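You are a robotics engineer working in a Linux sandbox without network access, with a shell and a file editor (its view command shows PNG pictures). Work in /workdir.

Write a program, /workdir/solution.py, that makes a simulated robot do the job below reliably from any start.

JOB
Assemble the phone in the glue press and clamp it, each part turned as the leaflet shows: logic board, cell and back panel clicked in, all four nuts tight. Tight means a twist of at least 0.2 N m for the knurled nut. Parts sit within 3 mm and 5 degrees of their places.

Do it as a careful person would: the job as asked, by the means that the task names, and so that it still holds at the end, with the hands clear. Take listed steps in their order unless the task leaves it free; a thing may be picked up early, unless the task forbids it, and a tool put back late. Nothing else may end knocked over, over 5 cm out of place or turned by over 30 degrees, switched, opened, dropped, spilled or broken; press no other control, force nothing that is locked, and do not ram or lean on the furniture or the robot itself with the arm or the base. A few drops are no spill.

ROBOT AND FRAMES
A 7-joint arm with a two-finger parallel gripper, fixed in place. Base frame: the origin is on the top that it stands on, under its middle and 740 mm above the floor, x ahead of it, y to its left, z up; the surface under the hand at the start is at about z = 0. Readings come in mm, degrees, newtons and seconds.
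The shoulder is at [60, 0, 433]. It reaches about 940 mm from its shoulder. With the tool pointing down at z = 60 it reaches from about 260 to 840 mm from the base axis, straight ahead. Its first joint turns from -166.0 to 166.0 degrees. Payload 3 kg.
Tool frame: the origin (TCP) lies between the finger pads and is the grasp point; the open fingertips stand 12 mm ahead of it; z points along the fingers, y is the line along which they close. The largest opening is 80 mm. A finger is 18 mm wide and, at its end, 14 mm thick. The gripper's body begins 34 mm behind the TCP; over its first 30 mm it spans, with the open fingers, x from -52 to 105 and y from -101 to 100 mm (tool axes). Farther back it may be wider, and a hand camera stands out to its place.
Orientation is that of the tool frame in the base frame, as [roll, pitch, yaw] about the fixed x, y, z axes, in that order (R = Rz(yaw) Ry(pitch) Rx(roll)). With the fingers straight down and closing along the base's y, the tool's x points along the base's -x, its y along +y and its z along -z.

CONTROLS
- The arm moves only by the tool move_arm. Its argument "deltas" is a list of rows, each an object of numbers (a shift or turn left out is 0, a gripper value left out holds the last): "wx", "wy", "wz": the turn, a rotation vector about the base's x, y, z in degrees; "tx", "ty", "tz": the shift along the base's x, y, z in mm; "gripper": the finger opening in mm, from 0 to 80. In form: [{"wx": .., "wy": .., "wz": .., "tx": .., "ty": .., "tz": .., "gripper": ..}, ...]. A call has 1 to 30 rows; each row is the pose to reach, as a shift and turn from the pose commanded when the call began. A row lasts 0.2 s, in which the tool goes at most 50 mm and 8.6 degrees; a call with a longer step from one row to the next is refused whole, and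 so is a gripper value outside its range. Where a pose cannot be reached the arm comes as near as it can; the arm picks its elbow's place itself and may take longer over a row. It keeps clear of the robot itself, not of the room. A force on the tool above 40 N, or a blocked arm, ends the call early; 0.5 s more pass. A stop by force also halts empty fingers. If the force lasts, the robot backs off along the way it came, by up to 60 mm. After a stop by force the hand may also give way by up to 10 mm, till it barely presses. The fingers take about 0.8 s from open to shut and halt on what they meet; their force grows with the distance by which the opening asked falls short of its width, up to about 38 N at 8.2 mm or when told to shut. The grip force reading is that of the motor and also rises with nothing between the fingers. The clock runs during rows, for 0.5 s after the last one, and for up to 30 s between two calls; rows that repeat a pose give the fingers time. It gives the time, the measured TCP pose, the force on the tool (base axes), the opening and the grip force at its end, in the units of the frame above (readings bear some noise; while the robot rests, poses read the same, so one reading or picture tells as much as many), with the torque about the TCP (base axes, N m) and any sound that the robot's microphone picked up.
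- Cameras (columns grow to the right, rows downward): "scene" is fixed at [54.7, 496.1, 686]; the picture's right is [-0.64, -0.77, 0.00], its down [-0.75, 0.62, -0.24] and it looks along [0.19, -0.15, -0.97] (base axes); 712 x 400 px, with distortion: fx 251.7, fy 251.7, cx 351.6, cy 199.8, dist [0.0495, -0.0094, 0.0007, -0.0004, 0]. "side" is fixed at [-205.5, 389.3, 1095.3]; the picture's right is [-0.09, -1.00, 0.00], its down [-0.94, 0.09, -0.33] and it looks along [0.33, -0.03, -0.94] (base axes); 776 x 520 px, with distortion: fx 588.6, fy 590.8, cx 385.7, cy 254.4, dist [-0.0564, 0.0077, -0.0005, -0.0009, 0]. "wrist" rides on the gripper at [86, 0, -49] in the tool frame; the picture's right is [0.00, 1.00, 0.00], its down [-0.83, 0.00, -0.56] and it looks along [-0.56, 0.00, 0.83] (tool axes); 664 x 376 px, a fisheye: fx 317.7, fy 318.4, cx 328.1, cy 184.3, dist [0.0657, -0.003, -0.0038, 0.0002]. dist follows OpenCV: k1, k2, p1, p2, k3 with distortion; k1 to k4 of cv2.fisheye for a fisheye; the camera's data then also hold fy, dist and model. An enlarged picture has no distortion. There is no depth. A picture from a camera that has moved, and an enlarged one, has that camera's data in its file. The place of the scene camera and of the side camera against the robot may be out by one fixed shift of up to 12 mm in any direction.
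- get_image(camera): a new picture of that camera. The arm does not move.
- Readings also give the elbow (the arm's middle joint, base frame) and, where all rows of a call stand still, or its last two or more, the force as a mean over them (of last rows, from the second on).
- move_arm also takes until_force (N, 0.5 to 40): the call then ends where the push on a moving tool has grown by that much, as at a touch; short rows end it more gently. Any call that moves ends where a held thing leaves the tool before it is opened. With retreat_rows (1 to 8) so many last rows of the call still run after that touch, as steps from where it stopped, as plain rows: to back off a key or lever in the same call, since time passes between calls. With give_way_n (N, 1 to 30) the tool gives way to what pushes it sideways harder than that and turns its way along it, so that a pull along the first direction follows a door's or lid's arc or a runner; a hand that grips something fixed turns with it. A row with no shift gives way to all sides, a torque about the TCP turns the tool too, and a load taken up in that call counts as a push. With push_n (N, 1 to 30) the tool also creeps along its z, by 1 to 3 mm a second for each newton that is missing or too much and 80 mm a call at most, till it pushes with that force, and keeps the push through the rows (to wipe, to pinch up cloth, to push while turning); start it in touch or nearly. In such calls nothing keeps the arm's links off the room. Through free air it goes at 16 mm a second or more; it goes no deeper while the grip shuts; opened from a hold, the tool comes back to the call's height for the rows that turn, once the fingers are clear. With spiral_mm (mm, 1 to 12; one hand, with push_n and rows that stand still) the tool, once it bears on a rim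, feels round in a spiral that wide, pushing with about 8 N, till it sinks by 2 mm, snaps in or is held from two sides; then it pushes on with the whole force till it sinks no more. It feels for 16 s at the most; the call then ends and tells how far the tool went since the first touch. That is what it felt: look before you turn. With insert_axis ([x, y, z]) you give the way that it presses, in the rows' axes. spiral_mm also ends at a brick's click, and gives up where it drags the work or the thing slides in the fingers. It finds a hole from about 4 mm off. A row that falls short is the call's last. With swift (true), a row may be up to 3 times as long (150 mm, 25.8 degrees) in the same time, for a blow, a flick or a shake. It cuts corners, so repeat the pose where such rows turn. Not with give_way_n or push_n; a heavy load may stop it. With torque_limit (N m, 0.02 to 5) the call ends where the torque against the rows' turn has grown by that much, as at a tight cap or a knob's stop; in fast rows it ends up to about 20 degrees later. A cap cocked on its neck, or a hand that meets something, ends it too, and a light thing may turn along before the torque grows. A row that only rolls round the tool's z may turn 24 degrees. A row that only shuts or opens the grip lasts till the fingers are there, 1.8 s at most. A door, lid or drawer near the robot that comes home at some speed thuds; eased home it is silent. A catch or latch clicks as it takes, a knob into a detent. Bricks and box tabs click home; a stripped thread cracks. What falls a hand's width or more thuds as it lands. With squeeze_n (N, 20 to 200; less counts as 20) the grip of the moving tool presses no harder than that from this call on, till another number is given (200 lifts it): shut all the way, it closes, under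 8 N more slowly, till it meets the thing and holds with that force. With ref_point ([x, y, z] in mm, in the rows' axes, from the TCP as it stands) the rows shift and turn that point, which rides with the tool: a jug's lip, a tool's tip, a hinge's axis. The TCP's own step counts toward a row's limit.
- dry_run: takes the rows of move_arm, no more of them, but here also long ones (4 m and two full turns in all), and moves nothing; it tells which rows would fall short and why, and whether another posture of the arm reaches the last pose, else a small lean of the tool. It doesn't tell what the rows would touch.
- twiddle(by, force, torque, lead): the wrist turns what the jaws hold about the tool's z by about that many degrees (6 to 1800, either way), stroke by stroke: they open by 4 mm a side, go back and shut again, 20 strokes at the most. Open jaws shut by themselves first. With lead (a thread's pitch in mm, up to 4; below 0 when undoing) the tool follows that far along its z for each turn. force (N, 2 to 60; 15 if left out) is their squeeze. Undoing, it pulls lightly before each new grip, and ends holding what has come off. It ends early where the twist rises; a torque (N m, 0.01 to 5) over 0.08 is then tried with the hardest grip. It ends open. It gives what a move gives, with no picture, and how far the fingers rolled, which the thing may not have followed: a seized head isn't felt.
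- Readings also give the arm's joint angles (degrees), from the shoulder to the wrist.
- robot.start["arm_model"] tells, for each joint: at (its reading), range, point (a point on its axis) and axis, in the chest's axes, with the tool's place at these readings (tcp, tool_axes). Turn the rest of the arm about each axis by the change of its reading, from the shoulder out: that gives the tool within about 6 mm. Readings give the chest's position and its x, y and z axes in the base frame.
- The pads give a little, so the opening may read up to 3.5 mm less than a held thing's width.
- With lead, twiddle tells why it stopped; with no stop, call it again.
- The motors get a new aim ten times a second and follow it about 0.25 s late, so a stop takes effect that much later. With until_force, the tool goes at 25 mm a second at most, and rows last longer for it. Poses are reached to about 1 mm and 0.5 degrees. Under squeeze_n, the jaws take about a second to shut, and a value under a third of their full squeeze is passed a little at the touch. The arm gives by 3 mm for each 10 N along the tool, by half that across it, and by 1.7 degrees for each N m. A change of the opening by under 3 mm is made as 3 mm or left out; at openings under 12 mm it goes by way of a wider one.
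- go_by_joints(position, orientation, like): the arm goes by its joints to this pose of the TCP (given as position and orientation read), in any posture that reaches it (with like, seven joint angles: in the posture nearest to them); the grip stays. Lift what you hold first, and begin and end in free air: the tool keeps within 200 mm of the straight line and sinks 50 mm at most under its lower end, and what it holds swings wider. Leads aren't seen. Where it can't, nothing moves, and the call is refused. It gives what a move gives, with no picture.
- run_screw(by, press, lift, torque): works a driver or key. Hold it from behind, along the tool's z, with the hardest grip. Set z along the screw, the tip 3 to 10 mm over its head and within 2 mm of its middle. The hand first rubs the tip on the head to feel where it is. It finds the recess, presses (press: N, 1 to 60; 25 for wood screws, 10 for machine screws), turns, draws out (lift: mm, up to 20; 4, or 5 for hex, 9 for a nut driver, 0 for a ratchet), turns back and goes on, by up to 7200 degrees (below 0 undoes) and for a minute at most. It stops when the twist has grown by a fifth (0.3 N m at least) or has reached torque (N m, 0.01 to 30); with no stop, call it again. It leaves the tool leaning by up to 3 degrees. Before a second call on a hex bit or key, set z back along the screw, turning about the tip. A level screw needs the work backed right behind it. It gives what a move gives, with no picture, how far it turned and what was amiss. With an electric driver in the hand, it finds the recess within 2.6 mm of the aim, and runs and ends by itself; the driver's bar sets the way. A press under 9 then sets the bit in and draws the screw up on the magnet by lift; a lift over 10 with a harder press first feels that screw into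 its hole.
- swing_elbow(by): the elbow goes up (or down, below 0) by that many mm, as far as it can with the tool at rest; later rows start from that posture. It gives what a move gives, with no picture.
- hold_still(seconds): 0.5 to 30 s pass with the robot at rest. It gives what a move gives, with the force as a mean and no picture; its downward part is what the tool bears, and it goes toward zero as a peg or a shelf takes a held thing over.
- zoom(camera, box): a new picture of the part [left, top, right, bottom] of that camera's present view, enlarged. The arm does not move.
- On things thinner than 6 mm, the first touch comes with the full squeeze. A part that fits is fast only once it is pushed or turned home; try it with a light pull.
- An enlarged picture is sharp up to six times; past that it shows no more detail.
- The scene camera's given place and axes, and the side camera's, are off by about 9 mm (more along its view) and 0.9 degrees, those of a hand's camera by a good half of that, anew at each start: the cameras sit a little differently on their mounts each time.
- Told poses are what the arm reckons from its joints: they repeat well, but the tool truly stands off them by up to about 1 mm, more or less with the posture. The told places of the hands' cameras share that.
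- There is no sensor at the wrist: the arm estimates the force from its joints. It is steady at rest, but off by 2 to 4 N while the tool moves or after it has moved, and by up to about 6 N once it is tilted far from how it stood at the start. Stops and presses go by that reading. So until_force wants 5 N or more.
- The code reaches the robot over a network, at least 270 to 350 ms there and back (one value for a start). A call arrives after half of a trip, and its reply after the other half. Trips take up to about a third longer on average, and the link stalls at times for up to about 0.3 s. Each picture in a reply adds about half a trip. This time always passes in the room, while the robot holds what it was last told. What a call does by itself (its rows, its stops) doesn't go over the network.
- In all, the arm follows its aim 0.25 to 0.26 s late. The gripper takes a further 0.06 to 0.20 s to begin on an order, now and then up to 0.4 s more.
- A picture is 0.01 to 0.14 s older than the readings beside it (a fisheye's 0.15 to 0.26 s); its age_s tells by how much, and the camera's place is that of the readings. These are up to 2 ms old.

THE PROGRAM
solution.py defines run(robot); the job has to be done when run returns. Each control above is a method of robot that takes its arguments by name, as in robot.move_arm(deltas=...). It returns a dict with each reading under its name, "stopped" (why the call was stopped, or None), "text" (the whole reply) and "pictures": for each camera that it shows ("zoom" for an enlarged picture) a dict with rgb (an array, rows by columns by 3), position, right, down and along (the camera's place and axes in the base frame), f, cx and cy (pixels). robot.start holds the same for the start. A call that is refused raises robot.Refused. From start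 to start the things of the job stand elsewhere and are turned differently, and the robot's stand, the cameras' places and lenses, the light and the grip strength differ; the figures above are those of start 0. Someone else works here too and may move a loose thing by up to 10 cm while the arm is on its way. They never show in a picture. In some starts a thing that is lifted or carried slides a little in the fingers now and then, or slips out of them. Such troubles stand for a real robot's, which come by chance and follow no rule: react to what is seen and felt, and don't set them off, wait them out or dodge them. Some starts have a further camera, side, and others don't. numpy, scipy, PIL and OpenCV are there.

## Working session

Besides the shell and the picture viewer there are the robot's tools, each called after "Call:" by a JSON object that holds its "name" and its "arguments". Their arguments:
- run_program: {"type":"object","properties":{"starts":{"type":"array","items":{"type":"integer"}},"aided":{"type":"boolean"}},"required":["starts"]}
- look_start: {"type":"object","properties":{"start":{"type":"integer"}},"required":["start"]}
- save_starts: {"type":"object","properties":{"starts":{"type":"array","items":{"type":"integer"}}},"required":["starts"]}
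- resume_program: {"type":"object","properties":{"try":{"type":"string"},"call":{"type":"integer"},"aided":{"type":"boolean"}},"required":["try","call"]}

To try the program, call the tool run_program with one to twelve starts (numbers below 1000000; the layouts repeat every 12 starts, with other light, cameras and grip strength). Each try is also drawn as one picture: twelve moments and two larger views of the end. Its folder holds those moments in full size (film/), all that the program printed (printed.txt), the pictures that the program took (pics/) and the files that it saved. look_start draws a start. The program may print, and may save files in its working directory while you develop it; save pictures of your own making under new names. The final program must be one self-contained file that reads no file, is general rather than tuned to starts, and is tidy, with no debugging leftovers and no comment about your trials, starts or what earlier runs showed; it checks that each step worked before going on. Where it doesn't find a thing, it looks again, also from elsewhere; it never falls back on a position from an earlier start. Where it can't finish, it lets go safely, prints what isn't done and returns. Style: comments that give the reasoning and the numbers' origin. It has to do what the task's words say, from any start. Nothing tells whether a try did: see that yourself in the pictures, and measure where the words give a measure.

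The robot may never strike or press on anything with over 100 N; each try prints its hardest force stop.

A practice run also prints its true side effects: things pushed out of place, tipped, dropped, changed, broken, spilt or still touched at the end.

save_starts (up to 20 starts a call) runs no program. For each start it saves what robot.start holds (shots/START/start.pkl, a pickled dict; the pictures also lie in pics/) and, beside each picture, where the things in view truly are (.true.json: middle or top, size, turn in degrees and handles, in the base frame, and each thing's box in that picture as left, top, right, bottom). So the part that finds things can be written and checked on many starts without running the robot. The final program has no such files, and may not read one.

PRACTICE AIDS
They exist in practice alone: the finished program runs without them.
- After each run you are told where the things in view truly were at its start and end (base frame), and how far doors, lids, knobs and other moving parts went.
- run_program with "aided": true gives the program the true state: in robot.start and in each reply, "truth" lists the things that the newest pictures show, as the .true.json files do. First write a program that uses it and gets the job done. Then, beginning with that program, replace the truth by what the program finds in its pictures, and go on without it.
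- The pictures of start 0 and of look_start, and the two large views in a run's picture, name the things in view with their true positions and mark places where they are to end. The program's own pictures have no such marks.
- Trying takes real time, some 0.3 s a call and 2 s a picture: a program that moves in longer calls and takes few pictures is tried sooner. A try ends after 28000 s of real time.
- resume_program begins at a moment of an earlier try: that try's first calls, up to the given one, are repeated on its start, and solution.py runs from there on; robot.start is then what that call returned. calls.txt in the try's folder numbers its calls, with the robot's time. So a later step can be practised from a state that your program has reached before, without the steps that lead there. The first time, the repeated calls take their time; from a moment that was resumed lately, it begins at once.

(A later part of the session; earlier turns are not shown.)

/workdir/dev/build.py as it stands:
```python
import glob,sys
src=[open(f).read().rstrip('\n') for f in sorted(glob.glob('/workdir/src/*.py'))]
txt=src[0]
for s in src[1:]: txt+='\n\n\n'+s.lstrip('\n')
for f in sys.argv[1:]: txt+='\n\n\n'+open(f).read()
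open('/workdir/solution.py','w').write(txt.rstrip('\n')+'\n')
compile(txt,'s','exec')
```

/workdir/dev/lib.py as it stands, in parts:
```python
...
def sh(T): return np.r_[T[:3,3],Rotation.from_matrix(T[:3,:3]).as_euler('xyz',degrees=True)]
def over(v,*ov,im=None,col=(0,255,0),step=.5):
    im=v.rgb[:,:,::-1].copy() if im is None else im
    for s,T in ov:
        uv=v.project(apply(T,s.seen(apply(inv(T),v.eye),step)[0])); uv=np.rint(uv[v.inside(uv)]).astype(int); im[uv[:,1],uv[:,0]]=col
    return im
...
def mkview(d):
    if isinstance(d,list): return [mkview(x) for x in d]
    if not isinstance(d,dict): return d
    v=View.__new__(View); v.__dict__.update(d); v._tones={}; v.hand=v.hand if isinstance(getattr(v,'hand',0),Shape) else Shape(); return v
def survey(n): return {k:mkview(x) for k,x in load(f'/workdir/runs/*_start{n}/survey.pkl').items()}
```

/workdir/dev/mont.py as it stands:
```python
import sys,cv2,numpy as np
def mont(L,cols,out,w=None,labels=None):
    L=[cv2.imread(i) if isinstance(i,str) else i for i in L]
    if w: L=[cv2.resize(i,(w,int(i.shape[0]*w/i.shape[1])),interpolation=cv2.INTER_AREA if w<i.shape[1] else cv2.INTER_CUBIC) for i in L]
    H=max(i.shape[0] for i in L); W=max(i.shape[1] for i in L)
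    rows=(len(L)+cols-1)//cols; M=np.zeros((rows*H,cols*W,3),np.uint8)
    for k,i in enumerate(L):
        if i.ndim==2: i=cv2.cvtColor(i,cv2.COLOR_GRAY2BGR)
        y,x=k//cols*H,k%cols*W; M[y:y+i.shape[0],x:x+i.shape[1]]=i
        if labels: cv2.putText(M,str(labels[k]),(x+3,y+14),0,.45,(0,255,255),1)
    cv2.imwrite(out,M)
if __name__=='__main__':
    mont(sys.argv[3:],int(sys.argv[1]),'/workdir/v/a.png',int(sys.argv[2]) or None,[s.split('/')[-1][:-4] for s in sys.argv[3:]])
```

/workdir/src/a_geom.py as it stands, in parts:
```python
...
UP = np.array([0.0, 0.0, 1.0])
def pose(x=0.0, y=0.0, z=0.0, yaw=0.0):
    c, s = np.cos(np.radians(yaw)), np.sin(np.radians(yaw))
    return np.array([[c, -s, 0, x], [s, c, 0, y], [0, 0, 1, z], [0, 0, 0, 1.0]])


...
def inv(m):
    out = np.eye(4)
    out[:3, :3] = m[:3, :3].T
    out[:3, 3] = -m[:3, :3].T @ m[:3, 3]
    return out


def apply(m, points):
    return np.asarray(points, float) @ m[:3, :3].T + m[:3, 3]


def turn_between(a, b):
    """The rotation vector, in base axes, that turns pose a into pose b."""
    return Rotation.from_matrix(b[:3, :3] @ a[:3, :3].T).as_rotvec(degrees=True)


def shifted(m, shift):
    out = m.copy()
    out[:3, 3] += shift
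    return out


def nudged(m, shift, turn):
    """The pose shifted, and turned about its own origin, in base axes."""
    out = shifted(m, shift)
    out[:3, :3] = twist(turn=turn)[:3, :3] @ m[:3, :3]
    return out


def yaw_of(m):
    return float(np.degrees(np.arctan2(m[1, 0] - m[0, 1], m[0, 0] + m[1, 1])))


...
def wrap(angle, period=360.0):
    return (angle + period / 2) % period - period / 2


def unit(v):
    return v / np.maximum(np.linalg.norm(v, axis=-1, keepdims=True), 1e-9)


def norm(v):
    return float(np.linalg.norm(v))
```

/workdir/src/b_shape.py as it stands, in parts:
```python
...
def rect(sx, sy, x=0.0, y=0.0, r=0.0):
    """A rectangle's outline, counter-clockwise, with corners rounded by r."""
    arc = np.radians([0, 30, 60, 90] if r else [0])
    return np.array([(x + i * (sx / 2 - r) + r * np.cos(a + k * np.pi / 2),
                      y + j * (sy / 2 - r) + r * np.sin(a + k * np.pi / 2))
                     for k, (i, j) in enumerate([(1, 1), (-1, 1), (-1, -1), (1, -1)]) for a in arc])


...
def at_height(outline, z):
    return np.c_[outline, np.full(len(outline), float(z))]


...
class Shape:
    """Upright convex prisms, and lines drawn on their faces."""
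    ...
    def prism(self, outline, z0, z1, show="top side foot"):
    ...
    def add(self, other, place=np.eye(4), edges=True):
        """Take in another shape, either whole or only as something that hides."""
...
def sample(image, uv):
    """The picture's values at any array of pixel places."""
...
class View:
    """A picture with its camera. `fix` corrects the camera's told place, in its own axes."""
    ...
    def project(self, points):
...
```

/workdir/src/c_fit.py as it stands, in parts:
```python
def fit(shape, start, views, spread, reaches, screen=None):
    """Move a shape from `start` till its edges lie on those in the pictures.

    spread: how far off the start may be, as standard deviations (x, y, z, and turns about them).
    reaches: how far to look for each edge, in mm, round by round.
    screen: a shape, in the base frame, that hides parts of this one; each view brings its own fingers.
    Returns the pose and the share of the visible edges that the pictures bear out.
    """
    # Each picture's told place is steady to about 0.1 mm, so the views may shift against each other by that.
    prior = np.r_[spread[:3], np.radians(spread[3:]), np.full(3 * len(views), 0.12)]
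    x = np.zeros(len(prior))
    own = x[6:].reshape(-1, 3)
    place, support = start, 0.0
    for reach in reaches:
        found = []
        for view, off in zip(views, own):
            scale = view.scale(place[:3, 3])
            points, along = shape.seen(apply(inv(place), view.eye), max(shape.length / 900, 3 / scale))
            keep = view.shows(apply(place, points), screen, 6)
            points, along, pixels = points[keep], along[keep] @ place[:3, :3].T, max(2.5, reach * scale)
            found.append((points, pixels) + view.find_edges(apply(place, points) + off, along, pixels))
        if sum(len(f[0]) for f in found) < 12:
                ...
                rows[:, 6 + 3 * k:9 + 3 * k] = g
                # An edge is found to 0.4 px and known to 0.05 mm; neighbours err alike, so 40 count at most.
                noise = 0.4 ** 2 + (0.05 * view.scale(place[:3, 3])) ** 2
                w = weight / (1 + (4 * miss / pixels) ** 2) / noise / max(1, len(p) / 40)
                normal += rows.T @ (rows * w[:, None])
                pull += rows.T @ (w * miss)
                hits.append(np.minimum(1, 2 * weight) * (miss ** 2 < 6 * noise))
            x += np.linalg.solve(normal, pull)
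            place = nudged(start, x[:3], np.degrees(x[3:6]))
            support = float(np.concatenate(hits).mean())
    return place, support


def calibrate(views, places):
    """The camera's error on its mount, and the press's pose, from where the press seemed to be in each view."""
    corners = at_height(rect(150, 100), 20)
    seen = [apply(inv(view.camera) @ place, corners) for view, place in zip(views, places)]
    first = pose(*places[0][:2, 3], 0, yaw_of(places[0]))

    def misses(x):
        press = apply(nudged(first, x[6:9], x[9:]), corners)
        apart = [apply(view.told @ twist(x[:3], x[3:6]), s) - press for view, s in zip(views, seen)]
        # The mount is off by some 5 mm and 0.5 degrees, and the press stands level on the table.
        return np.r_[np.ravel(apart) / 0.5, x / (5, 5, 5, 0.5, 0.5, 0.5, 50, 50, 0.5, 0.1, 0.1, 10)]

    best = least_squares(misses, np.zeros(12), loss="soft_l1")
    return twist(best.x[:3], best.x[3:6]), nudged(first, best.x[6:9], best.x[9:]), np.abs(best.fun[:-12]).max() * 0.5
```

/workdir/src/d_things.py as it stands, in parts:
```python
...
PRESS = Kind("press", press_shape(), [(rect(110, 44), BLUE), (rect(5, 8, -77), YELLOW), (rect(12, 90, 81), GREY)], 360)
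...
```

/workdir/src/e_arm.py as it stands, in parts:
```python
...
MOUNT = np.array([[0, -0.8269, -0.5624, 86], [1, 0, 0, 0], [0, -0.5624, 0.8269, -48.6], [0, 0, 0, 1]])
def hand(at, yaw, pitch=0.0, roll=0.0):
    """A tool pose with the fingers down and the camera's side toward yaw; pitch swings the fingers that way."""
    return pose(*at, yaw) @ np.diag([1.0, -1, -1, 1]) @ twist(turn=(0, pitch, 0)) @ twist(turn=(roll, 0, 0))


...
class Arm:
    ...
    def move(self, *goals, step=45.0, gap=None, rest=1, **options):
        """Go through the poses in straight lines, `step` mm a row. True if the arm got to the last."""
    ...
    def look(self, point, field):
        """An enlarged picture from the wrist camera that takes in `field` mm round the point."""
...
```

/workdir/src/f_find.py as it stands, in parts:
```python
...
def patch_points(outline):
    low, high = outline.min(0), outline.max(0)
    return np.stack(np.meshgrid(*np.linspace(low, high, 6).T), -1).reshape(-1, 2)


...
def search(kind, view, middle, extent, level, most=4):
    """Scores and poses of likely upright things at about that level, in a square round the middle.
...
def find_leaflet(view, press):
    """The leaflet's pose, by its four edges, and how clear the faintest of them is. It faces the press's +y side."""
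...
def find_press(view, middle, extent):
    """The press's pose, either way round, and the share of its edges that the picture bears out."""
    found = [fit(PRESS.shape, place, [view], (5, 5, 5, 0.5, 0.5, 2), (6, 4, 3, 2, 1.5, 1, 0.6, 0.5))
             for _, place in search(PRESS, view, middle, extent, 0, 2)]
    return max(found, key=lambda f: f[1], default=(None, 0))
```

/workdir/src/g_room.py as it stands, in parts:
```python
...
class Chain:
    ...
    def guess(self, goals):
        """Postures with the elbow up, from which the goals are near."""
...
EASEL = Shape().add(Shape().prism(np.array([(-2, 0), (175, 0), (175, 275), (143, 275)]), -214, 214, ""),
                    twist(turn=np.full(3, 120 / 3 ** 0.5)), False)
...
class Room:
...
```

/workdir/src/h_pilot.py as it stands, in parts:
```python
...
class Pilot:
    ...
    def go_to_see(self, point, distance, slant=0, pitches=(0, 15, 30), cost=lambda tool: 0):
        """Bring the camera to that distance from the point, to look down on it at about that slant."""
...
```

```bash
cd /workdir && python3 - <<'E'
p='/workdir/src/c_fit.py'; s=open(p).read()
s=s.replace('''def fit(shape, start, views, spread, reaches, screen=None):
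    """Move a shape from `start` till its edges lie on those in the pictures.

    spread: how far off the start may be, as standard deviations (x, y, z, and turns about them).
    reaches: how far to look for each edge, in mm, round by round.
    screen: a shape, in the base frame, that hides parts of this one.
    Returns the pose and the share of the visible edges that the pictures bear out.
    """
''','''def descend(shape, guess, views, spread, reaches, screen, start):
    """From `start`, find the edges within each reach in turn, and move the shape onto them by least squares."""
''')
s=s.replace('''    x = np.zeros(len(prior))
    own = x[6:].reshape(-1, 3)
    place, support = start, 0.0
''','''    x = np.r_[start[:3, 3] - guess[:3, 3], np.radians(turn_between(guess, start)), np.zeros(3 * len(views))]
    own = x[6:].reshape(-1, 3)
    place, support = start, 0.0
''')
s=s.replace("place = nudged(start, x[:3], np.degrees(x[3:6]))","place = nudged(guess, x[:3], np.degrees(x[3:6]))")
s=s.replace('''def calibrate(''','''def fit(shape, guess, views, spread, screen=None, enough=0.8, tries=8):
    """The pose at which the shape's edges lie on those in the pictures, and the share of them that do.

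    spread: how far off the guess may be, as standard deviations (x, y, z, and turns about them).
    screen: a shape, in the base frame, that hides parts of this one; each view brings its own fingers.
    Edges that run side by side can trap the fit, so it starts anew nearby till the share is enough.
    """
    spread, dice = np.array(spread, float), np.random.default_rng(0)
    reaches = [r for r in (6, 4, 3, 2) if r <= 1.5 * spread[:3].max()] + [1.5, 1, 0.6, 0.4]
    best = descend(shape, guess, views, spread, reaches, screen, guess)
    for k in range(tries - 1):
        if best[1] >= enough:
            break
        # By turns: anywhere about the best pose, or nearer or farther along the line of sight.
        jolt = dice.normal(size=6) * spread * 0.6
        if k % 2 == 0:
            sight = unit(best[0][:3, 3] - views[0].eye)
            jolt = np.r_[sight / norm(sight / spread[:3]) * (0.8 if k % 4 else -0.8), 0, 0, 0]
        start = nudged(best[0] if k < 4 else guess, jolt[:3], jolt[3:])
        best = max(best, descend(shape, guess, views, spread, reaches[len(reaches) > 5:], screen, start),
                   key=lambda found: found[1])
    return best


def calibrate(''')
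open(p,'w').write(s)
p='/workdir/src/f_find.py'; s=open(p).read()
s=s.replace('''    found = [fit(PRESS.shape, place, [view], (5, 5, 5, 0.5, 0.5, 2), (6, 4, 3, 2, 1.5, 1, 0.6, 0.5))
             for _, place in search(PRESS, view, middle, extent, 0, 2)]''','''    found = [fit(PRESS.shape, place, [view], (5, 5, 5, 0.5, 0.5, 1.5), enough=0.92, tries=12)
             for score, place in search(PRESS, view, middle, extent, 0, 2) if score > 0.25]''')
open(p,'w').write(s)
E
python3 - <<'E'
exec(open('/workdir/dev/lib.py').read())
for n in (0,7,8):
    S=survey(n); V=[S['top']]+S['cal']; Ps=[]
    for v in V:
        v.camera=v.told; t=time.time(); T,s=find_press(v,S['P'][:3,3],260); T=T@pose(yaw=180*(abs(wrap(yaw_of(T)-yaw_of(S['P'])))>90)); Ps.append(T); print(sh(T),round(s,2),round(time.time()-t,2))
    for k in (slice(1,6),slice(1,5),slice(1,4),slice(0,5)):
        fix,P,e=calibrate(V[k],Ps[k]); print('  ',sh(fix),sh(P),round(e,2))
E
```

```text
Traceback (most recent call last):
  File "<stdin>", line 5, in <module>
  File "/workdir/src/f_find.py", line 124, in find_press
    found = [fit(PRESS.shape, place, [view], (5, 5, 5, 0.5, 0.5, 1.5), enough=0.92, tries=12)
             ~~~^^^^^^^^^^^^^^^^^^^^^^^^^^^^^^^^^^^^^^^^^^^^^^^^^^^^^^^^^^^^^^^^^^^^^^^^^^^^^
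  File "/workdir/src/c_fit.py", line 55, in fit
    best = descend(shape, guess, views, spread, reaches, screen, guess)
           ^^^^^^^
NameError: name 'descend' is not defined
```

```bash
cd /workdir && python3 - <<'E'
p='/workdir/src/c_fit.py'; s=open(p).read()
i=s.index("    # Each picture's told place")
s='''def descend(shape, guess, views, spread, reaches, screen, start):
    """From `start`, find the edges within each reach in turn, and move the shape onto them by least squares."""
'''+s[i:]
open(p,'w').write(s)
E
python3 - <<'E'
exec(open('/workdir/dev/lib.py').read())
for n in (0,7,8):
    S=survey(n); V=[S['top']]+S['cal']; Ps=[]
    for v in V:
        v.camera=v.told; t=time.time(); T,s=find_press(v,S['P'][:3,3],260); T=T@pose(yaw=180*(abs(wrap(yaw_of(T)-yaw_of(S['P'])))>90)); Ps.append(T); print(sh(T),round(s,2),round(time.time()-t,2))
    for k in (slice(1,6),slice(1,5),slice(1,4),slice(0,5)):
        fix,P,e=calibrate(V[k],Ps[k]); print('  ',sh(fix),sh(P),round(e,2))
E
```

```text
[234.3  395.85   1.99  -0.01   0.41 -90.59] 0.89 1.11
[232.82 395.73   2.75  -0.11   0.66 -90.25] 0.97 0.2
[236.17 401.62   2.53  -0.64  -0.01 -90.29] 0.88 1.13
[236.31 398.94   2.32  -0.7    0.28 -90.19] 0.93 0.2
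[235.24 396.02   2.41  -0.45   0.48 -90.18] 0.91 0.75
[230.31 395.     2.14   0.34   0.56 -90.16] 0.95 0.11
   [ 7.13 -2.67  1.11  0.02 -0.47 -0.39] [231.21 399.96   0.02  -0.03  -0.   -90.15] 0.52
   [ 7.19 -3.01  1.11 -0.06 -0.5  -0.35] [231.22 399.94   0.02  -0.02   0.02 -90.22] 0.49
   [ 7.13 -2.99  1.23 -0.04 -0.5  -0.35] [231.27 400.01   0.02  -0.02   0.02 -90.23] 0.18
   [ 6.71 -2.39  1.45  0.1  -0.3  -0.51] [231.23 400.1   -0.03  -0.06  -0.01 -90.  ] 0.73
[ 233.09 -199.4    -3.44    0.19    0.21  -90.08] 0.93 0.09
[ 234.34 -200.45   -3.28    0.06    0.17  -89.98] 0.93 0.1
[ 230.61 -202.94   -3.67    0.24   -0.08  -90.01] 0.95 0.1
[ 232.01 -198.21   -3.     -0.03    0.01  -89.95] 0.85 0.63
[ 229.68 -199.52   -3.64    0.     -0.21  -90.04] 0.93 0.55
[ 234.04 -199.17   -3.61    0.09    0.15  -89.98] 0.96 0.14
   [ 0.61 -0.01 -4.29  0.03 -0.12 -0.17] [ 231.82 -200.74   -0.03    0.04   -0.01  -89.92] 0.36
   [ 0.8  -0.15 -4.3  -0.01 -0.18 -0.12] [ 231.86 -200.75   -0.02    0.03   -0.    -89.99] 0.36
   [ 0.78 -0.06 -4.24  0.01 -0.16 -0.15] [ 231.85 -200.75   -0.02    0.02   -0.    -89.94] 0.32
   [ 0.89  0.15 -4.08  0.11 -0.27  0.03] [ 231.97 -200.6    -0.02    0.03   -0.02  -90.16] 0.79
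[229.42 -94.84  -1.47  -0.01   0.19 -90.02] 0.95 0.13
[ 228.65 -103.27   -2.5     0.13   -0.06  -89.86] 0.96 0.13
[ 233.95 -101.6    -2.51    0.25    0.11  -89.96] 0.96 0.14
[232.51 -96.12  -2.07   0.01   0.22 -89.97] 0.87 0.74
[228.81 -96.46  -2.36  -0.07   0.29 -89.96] 0.99 0.1
[234.2  -99.54  -2.22   0.13   0.15 -89.85] 0.95 0.12
   [-3.15  1.01 -2.06 -0.08 -0.2   0.05] [230.53 -99.67  -0.02   0.02   0.06 -90.07] 0.37
   [-3.21  1.04 -2.06 -0.08 -0.19  0.03] [230.57 -99.68  -0.02   0.02   0.06 -90.07] 0.36
   [-3.38  0.92 -2.11 -0.11 -0.16  0.01] [230.53 -99.63  -0.02   0.02   0.03 -90.03] 0.34
   [-3.19  1.36 -1.98  0.   -0.21  0.06] [230.57 -99.67   0.1    0.01   0.06 -90.1 ] 0.58
```

```bash
cd /workdir && df -h . /tmp | cat; du -sh runs; head -c 600 runs/016_start0/calls.txt; ls runs/016_start0/pics | head -8; python3 - <<'E'
exec(open('/workdir/dev/lib.py').read())
S=survey(0); mont([over(v) for v in S['scan']],5,'v/a.png',400)
E
```

```text
Filesystem      Size  Used Avail Use% Mounted on
/dev/vda        252G  2.1G   80G   3% /
/dev/vda        252G  2.1G   80G   3% /
688M	runs
1 1.5 s move_arm
2 3.5 s go_by_joints
3 3.8 s zoom
4 6.5 s go_by_joints
5 6.8 s zoom
6 11.6 s go_by_joints
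7 11.9 s zoom
8 15.2 s go_by_joints
9 15.5 s zoom
10 17.5 s go_by_joints
11 17.8 s zoom
12 19.6 s go_by_joints
13 19.9 s zoom
14 22.4 s go_by_joints
15 22.7 s zoom
16 27.4 s go_by_joints
17 27.7 s zoom
18 30.5 s go_by_joints
19 30.8 s zoom
20 33.9 s go_by_joints
21 34.2 s zoom
22 36.2 s go_by_joints
23 36.6 s zoom
24 38.6 s go_by_joints
25 38.9 s zoom
26 41.0 s go_by_joints
27 41.4 s zoom
28 43.5 s go_by_joints
29 43.8 s zoom
30 46.2 s go_by_joints
31 46.5 s zoom
32 48.4 s go_by_joints
33000_scene.json
000_scene.png
000_side.json
000_side.png
000_wrist.json
000_wrist.png
003_zoom.json
003_zoom.png
```

View /workdir/v/a.png

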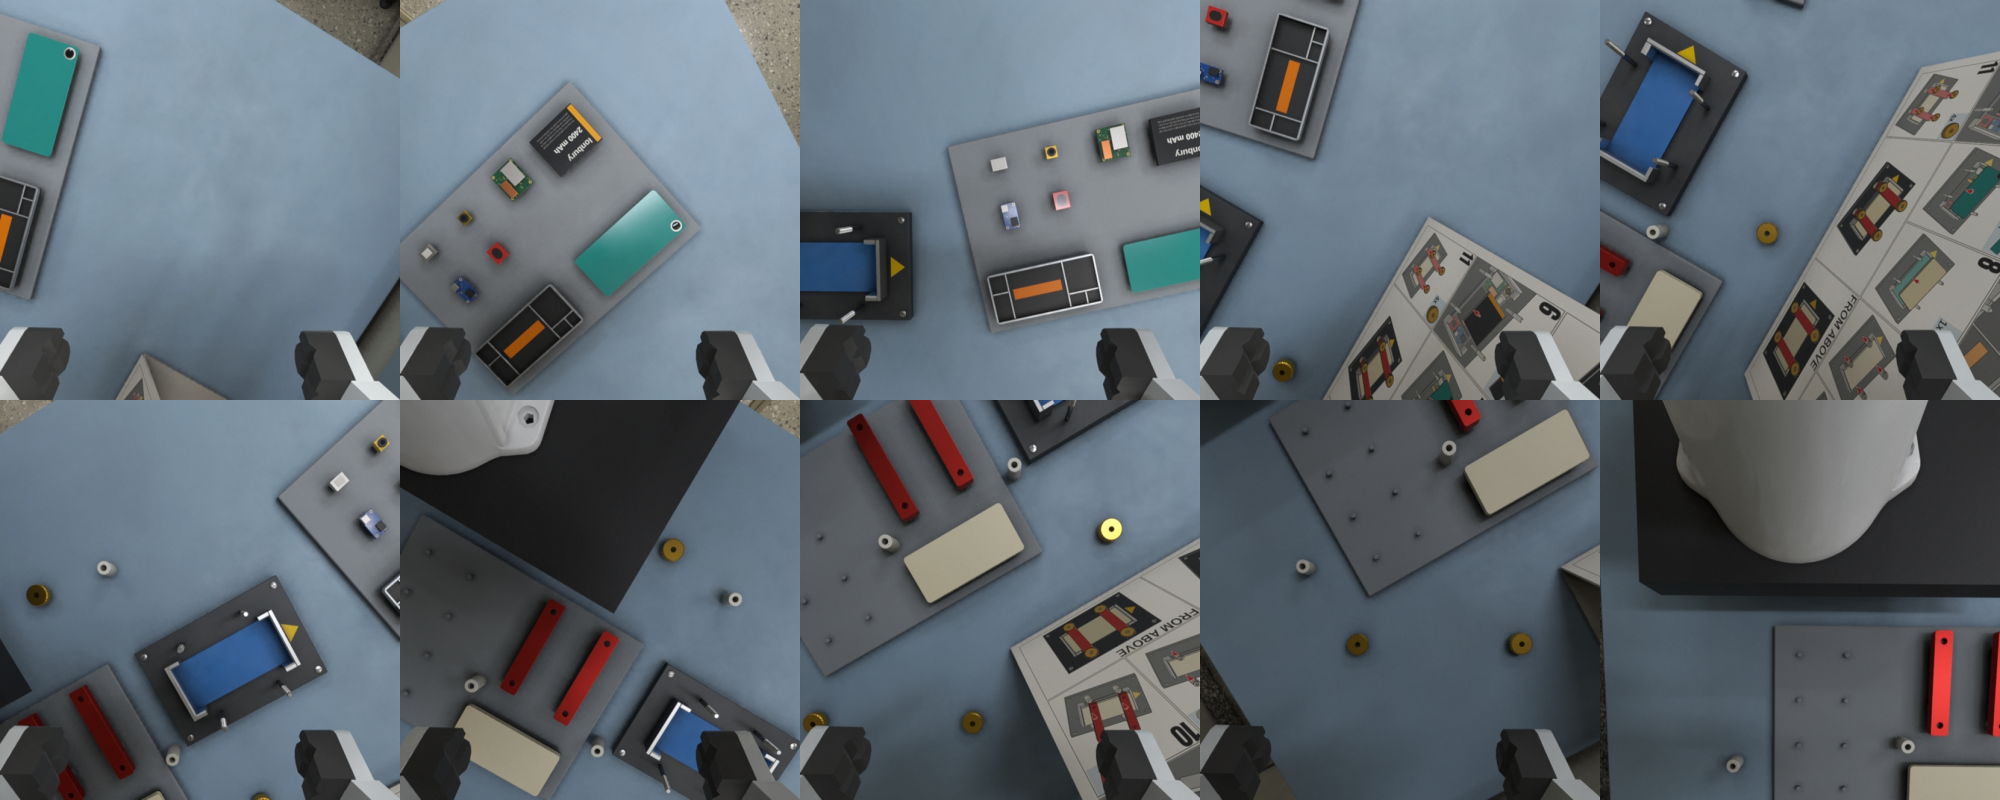

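```bash
cd /workdir && cat > dev/s1.py <<'E'
import pickle,time
np.set_printoptions(precision=2,suppress=True,linewidth=150)
def sh(T): return np.r_[T[:3,3],Rotation.from_matrix(T[:3,:3]).as_euler('xyz',degrees=True)]
def run(robot):
    a=Arm(robot); room=Room(robot.start); pl=Pilot(a,room); out={}
    a.move(shifted(a.aim,UP*max(0,380-a.aim[2,3])))
    c=sorted([f for p in robot.start['pictures'].values() for f in search(PRESS,View(p),(300,0),1800,0,2)],key=lambda f:-f[0])
    P=c[0][1]
    ok=[pl.go_to_see(P[:3,3],440)]; v=a.look(P[:3,3],320); out['top']=v
    P,s=find_press(v,P[:3,3],320); P=pose(*P[:2,3],0,yaw_of(P))
    m=[sample(v.rgb,v.project(apply(P,at_height(patch_points(rect(5,8,-77*i)),12)))).mean() for i in (1,-1)]; P=P@pose(yaw=180*(m[1]>m[0]))
    t=apply(P,(0,270,135)); ok.append(pl.go_to_see(t,440,15,cost=lambda T:apply(inv(P),(T@MOUNT)[:3,3])[1]/100))
    v=a.look(t,700); out['leaf']=v; s,Lf=find_leaflet(v,P); print('leaflet',round(s,2),sh(inv(P)@Lf),np.round(m))
    room.press=P; room.beyond=Shape().add(EASEL,Lf,False).add(Shape().prism(rect(4000,1000,0,900),0,2000),P,False)
    V=[]; mid=apply(P,(0,0,20)); yaws=[]; Ps=[]; ss=[]
    for d,slant in ((260,15),(200,15),(220,30),(200,15)):
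        ok.append(pl.go_to_see(mid,d,slant,(0,),lambda T:-min([abs(wrap(yaw_of(T@np.diag([1,-1,-1,1]))-y)) for y in yaws]+[90])/15))
        yaws.append(yaw_of(a.tcp@np.diag([1,-1,-1,1]))); V.append(a.look(mid,230))
        T,s=find_press(V[-1],mid,260); Ps.append(T@pose(yaw=180*(abs(wrap(yaw_of(T)-yaw_of(P)))>90))); ss.append(s)
    out['cal']=V
    a.fix,P,e=calibrate(V,Ps); room.press=P; print(np.round(yaws),np.array(ss),sh(P),sh(a.fix),round(e,2))
    out['scan']=[]
    for x,y in [(-400,190),(-400,-80),(-200,-80),(-200,190),(0,190),(0,-80),(200,-80),(200,190),(400,190),(400,-80)]:
        t=apply(P,(x,y,10)); ok.append(pl.go_to_see(t,330,0,(15,30))); out['scan'].append(a.look(t,430))
    print(all(ok))
    def d(v): return [d(u) for u in v] if isinstance(v,list) else {k:x for k,x in dict(v.__dict__,solids=v.hand.solids).items() if k not in('_tones','hand')}
    pickle.dump(dict({k:d(v) for k,v in out.items()},P=P,fix=a.fix,Lf=Lf),open('survey.pkl','wb'))
E
python3 - <<'E'
p='/workdir/dev/lib.py'; s=open(p).read()
s=s.replace("v.hand=v.hand if isinstance(getattr(v,'hand',0),Shape) else Shape(); return v","v.hand=Shape(); v.hand.solids=d.get('solids',[]); return v"); open(p,'w').write(s)
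E
python3 dev/build.py dev/s1.py
```

```text
(no output)
```

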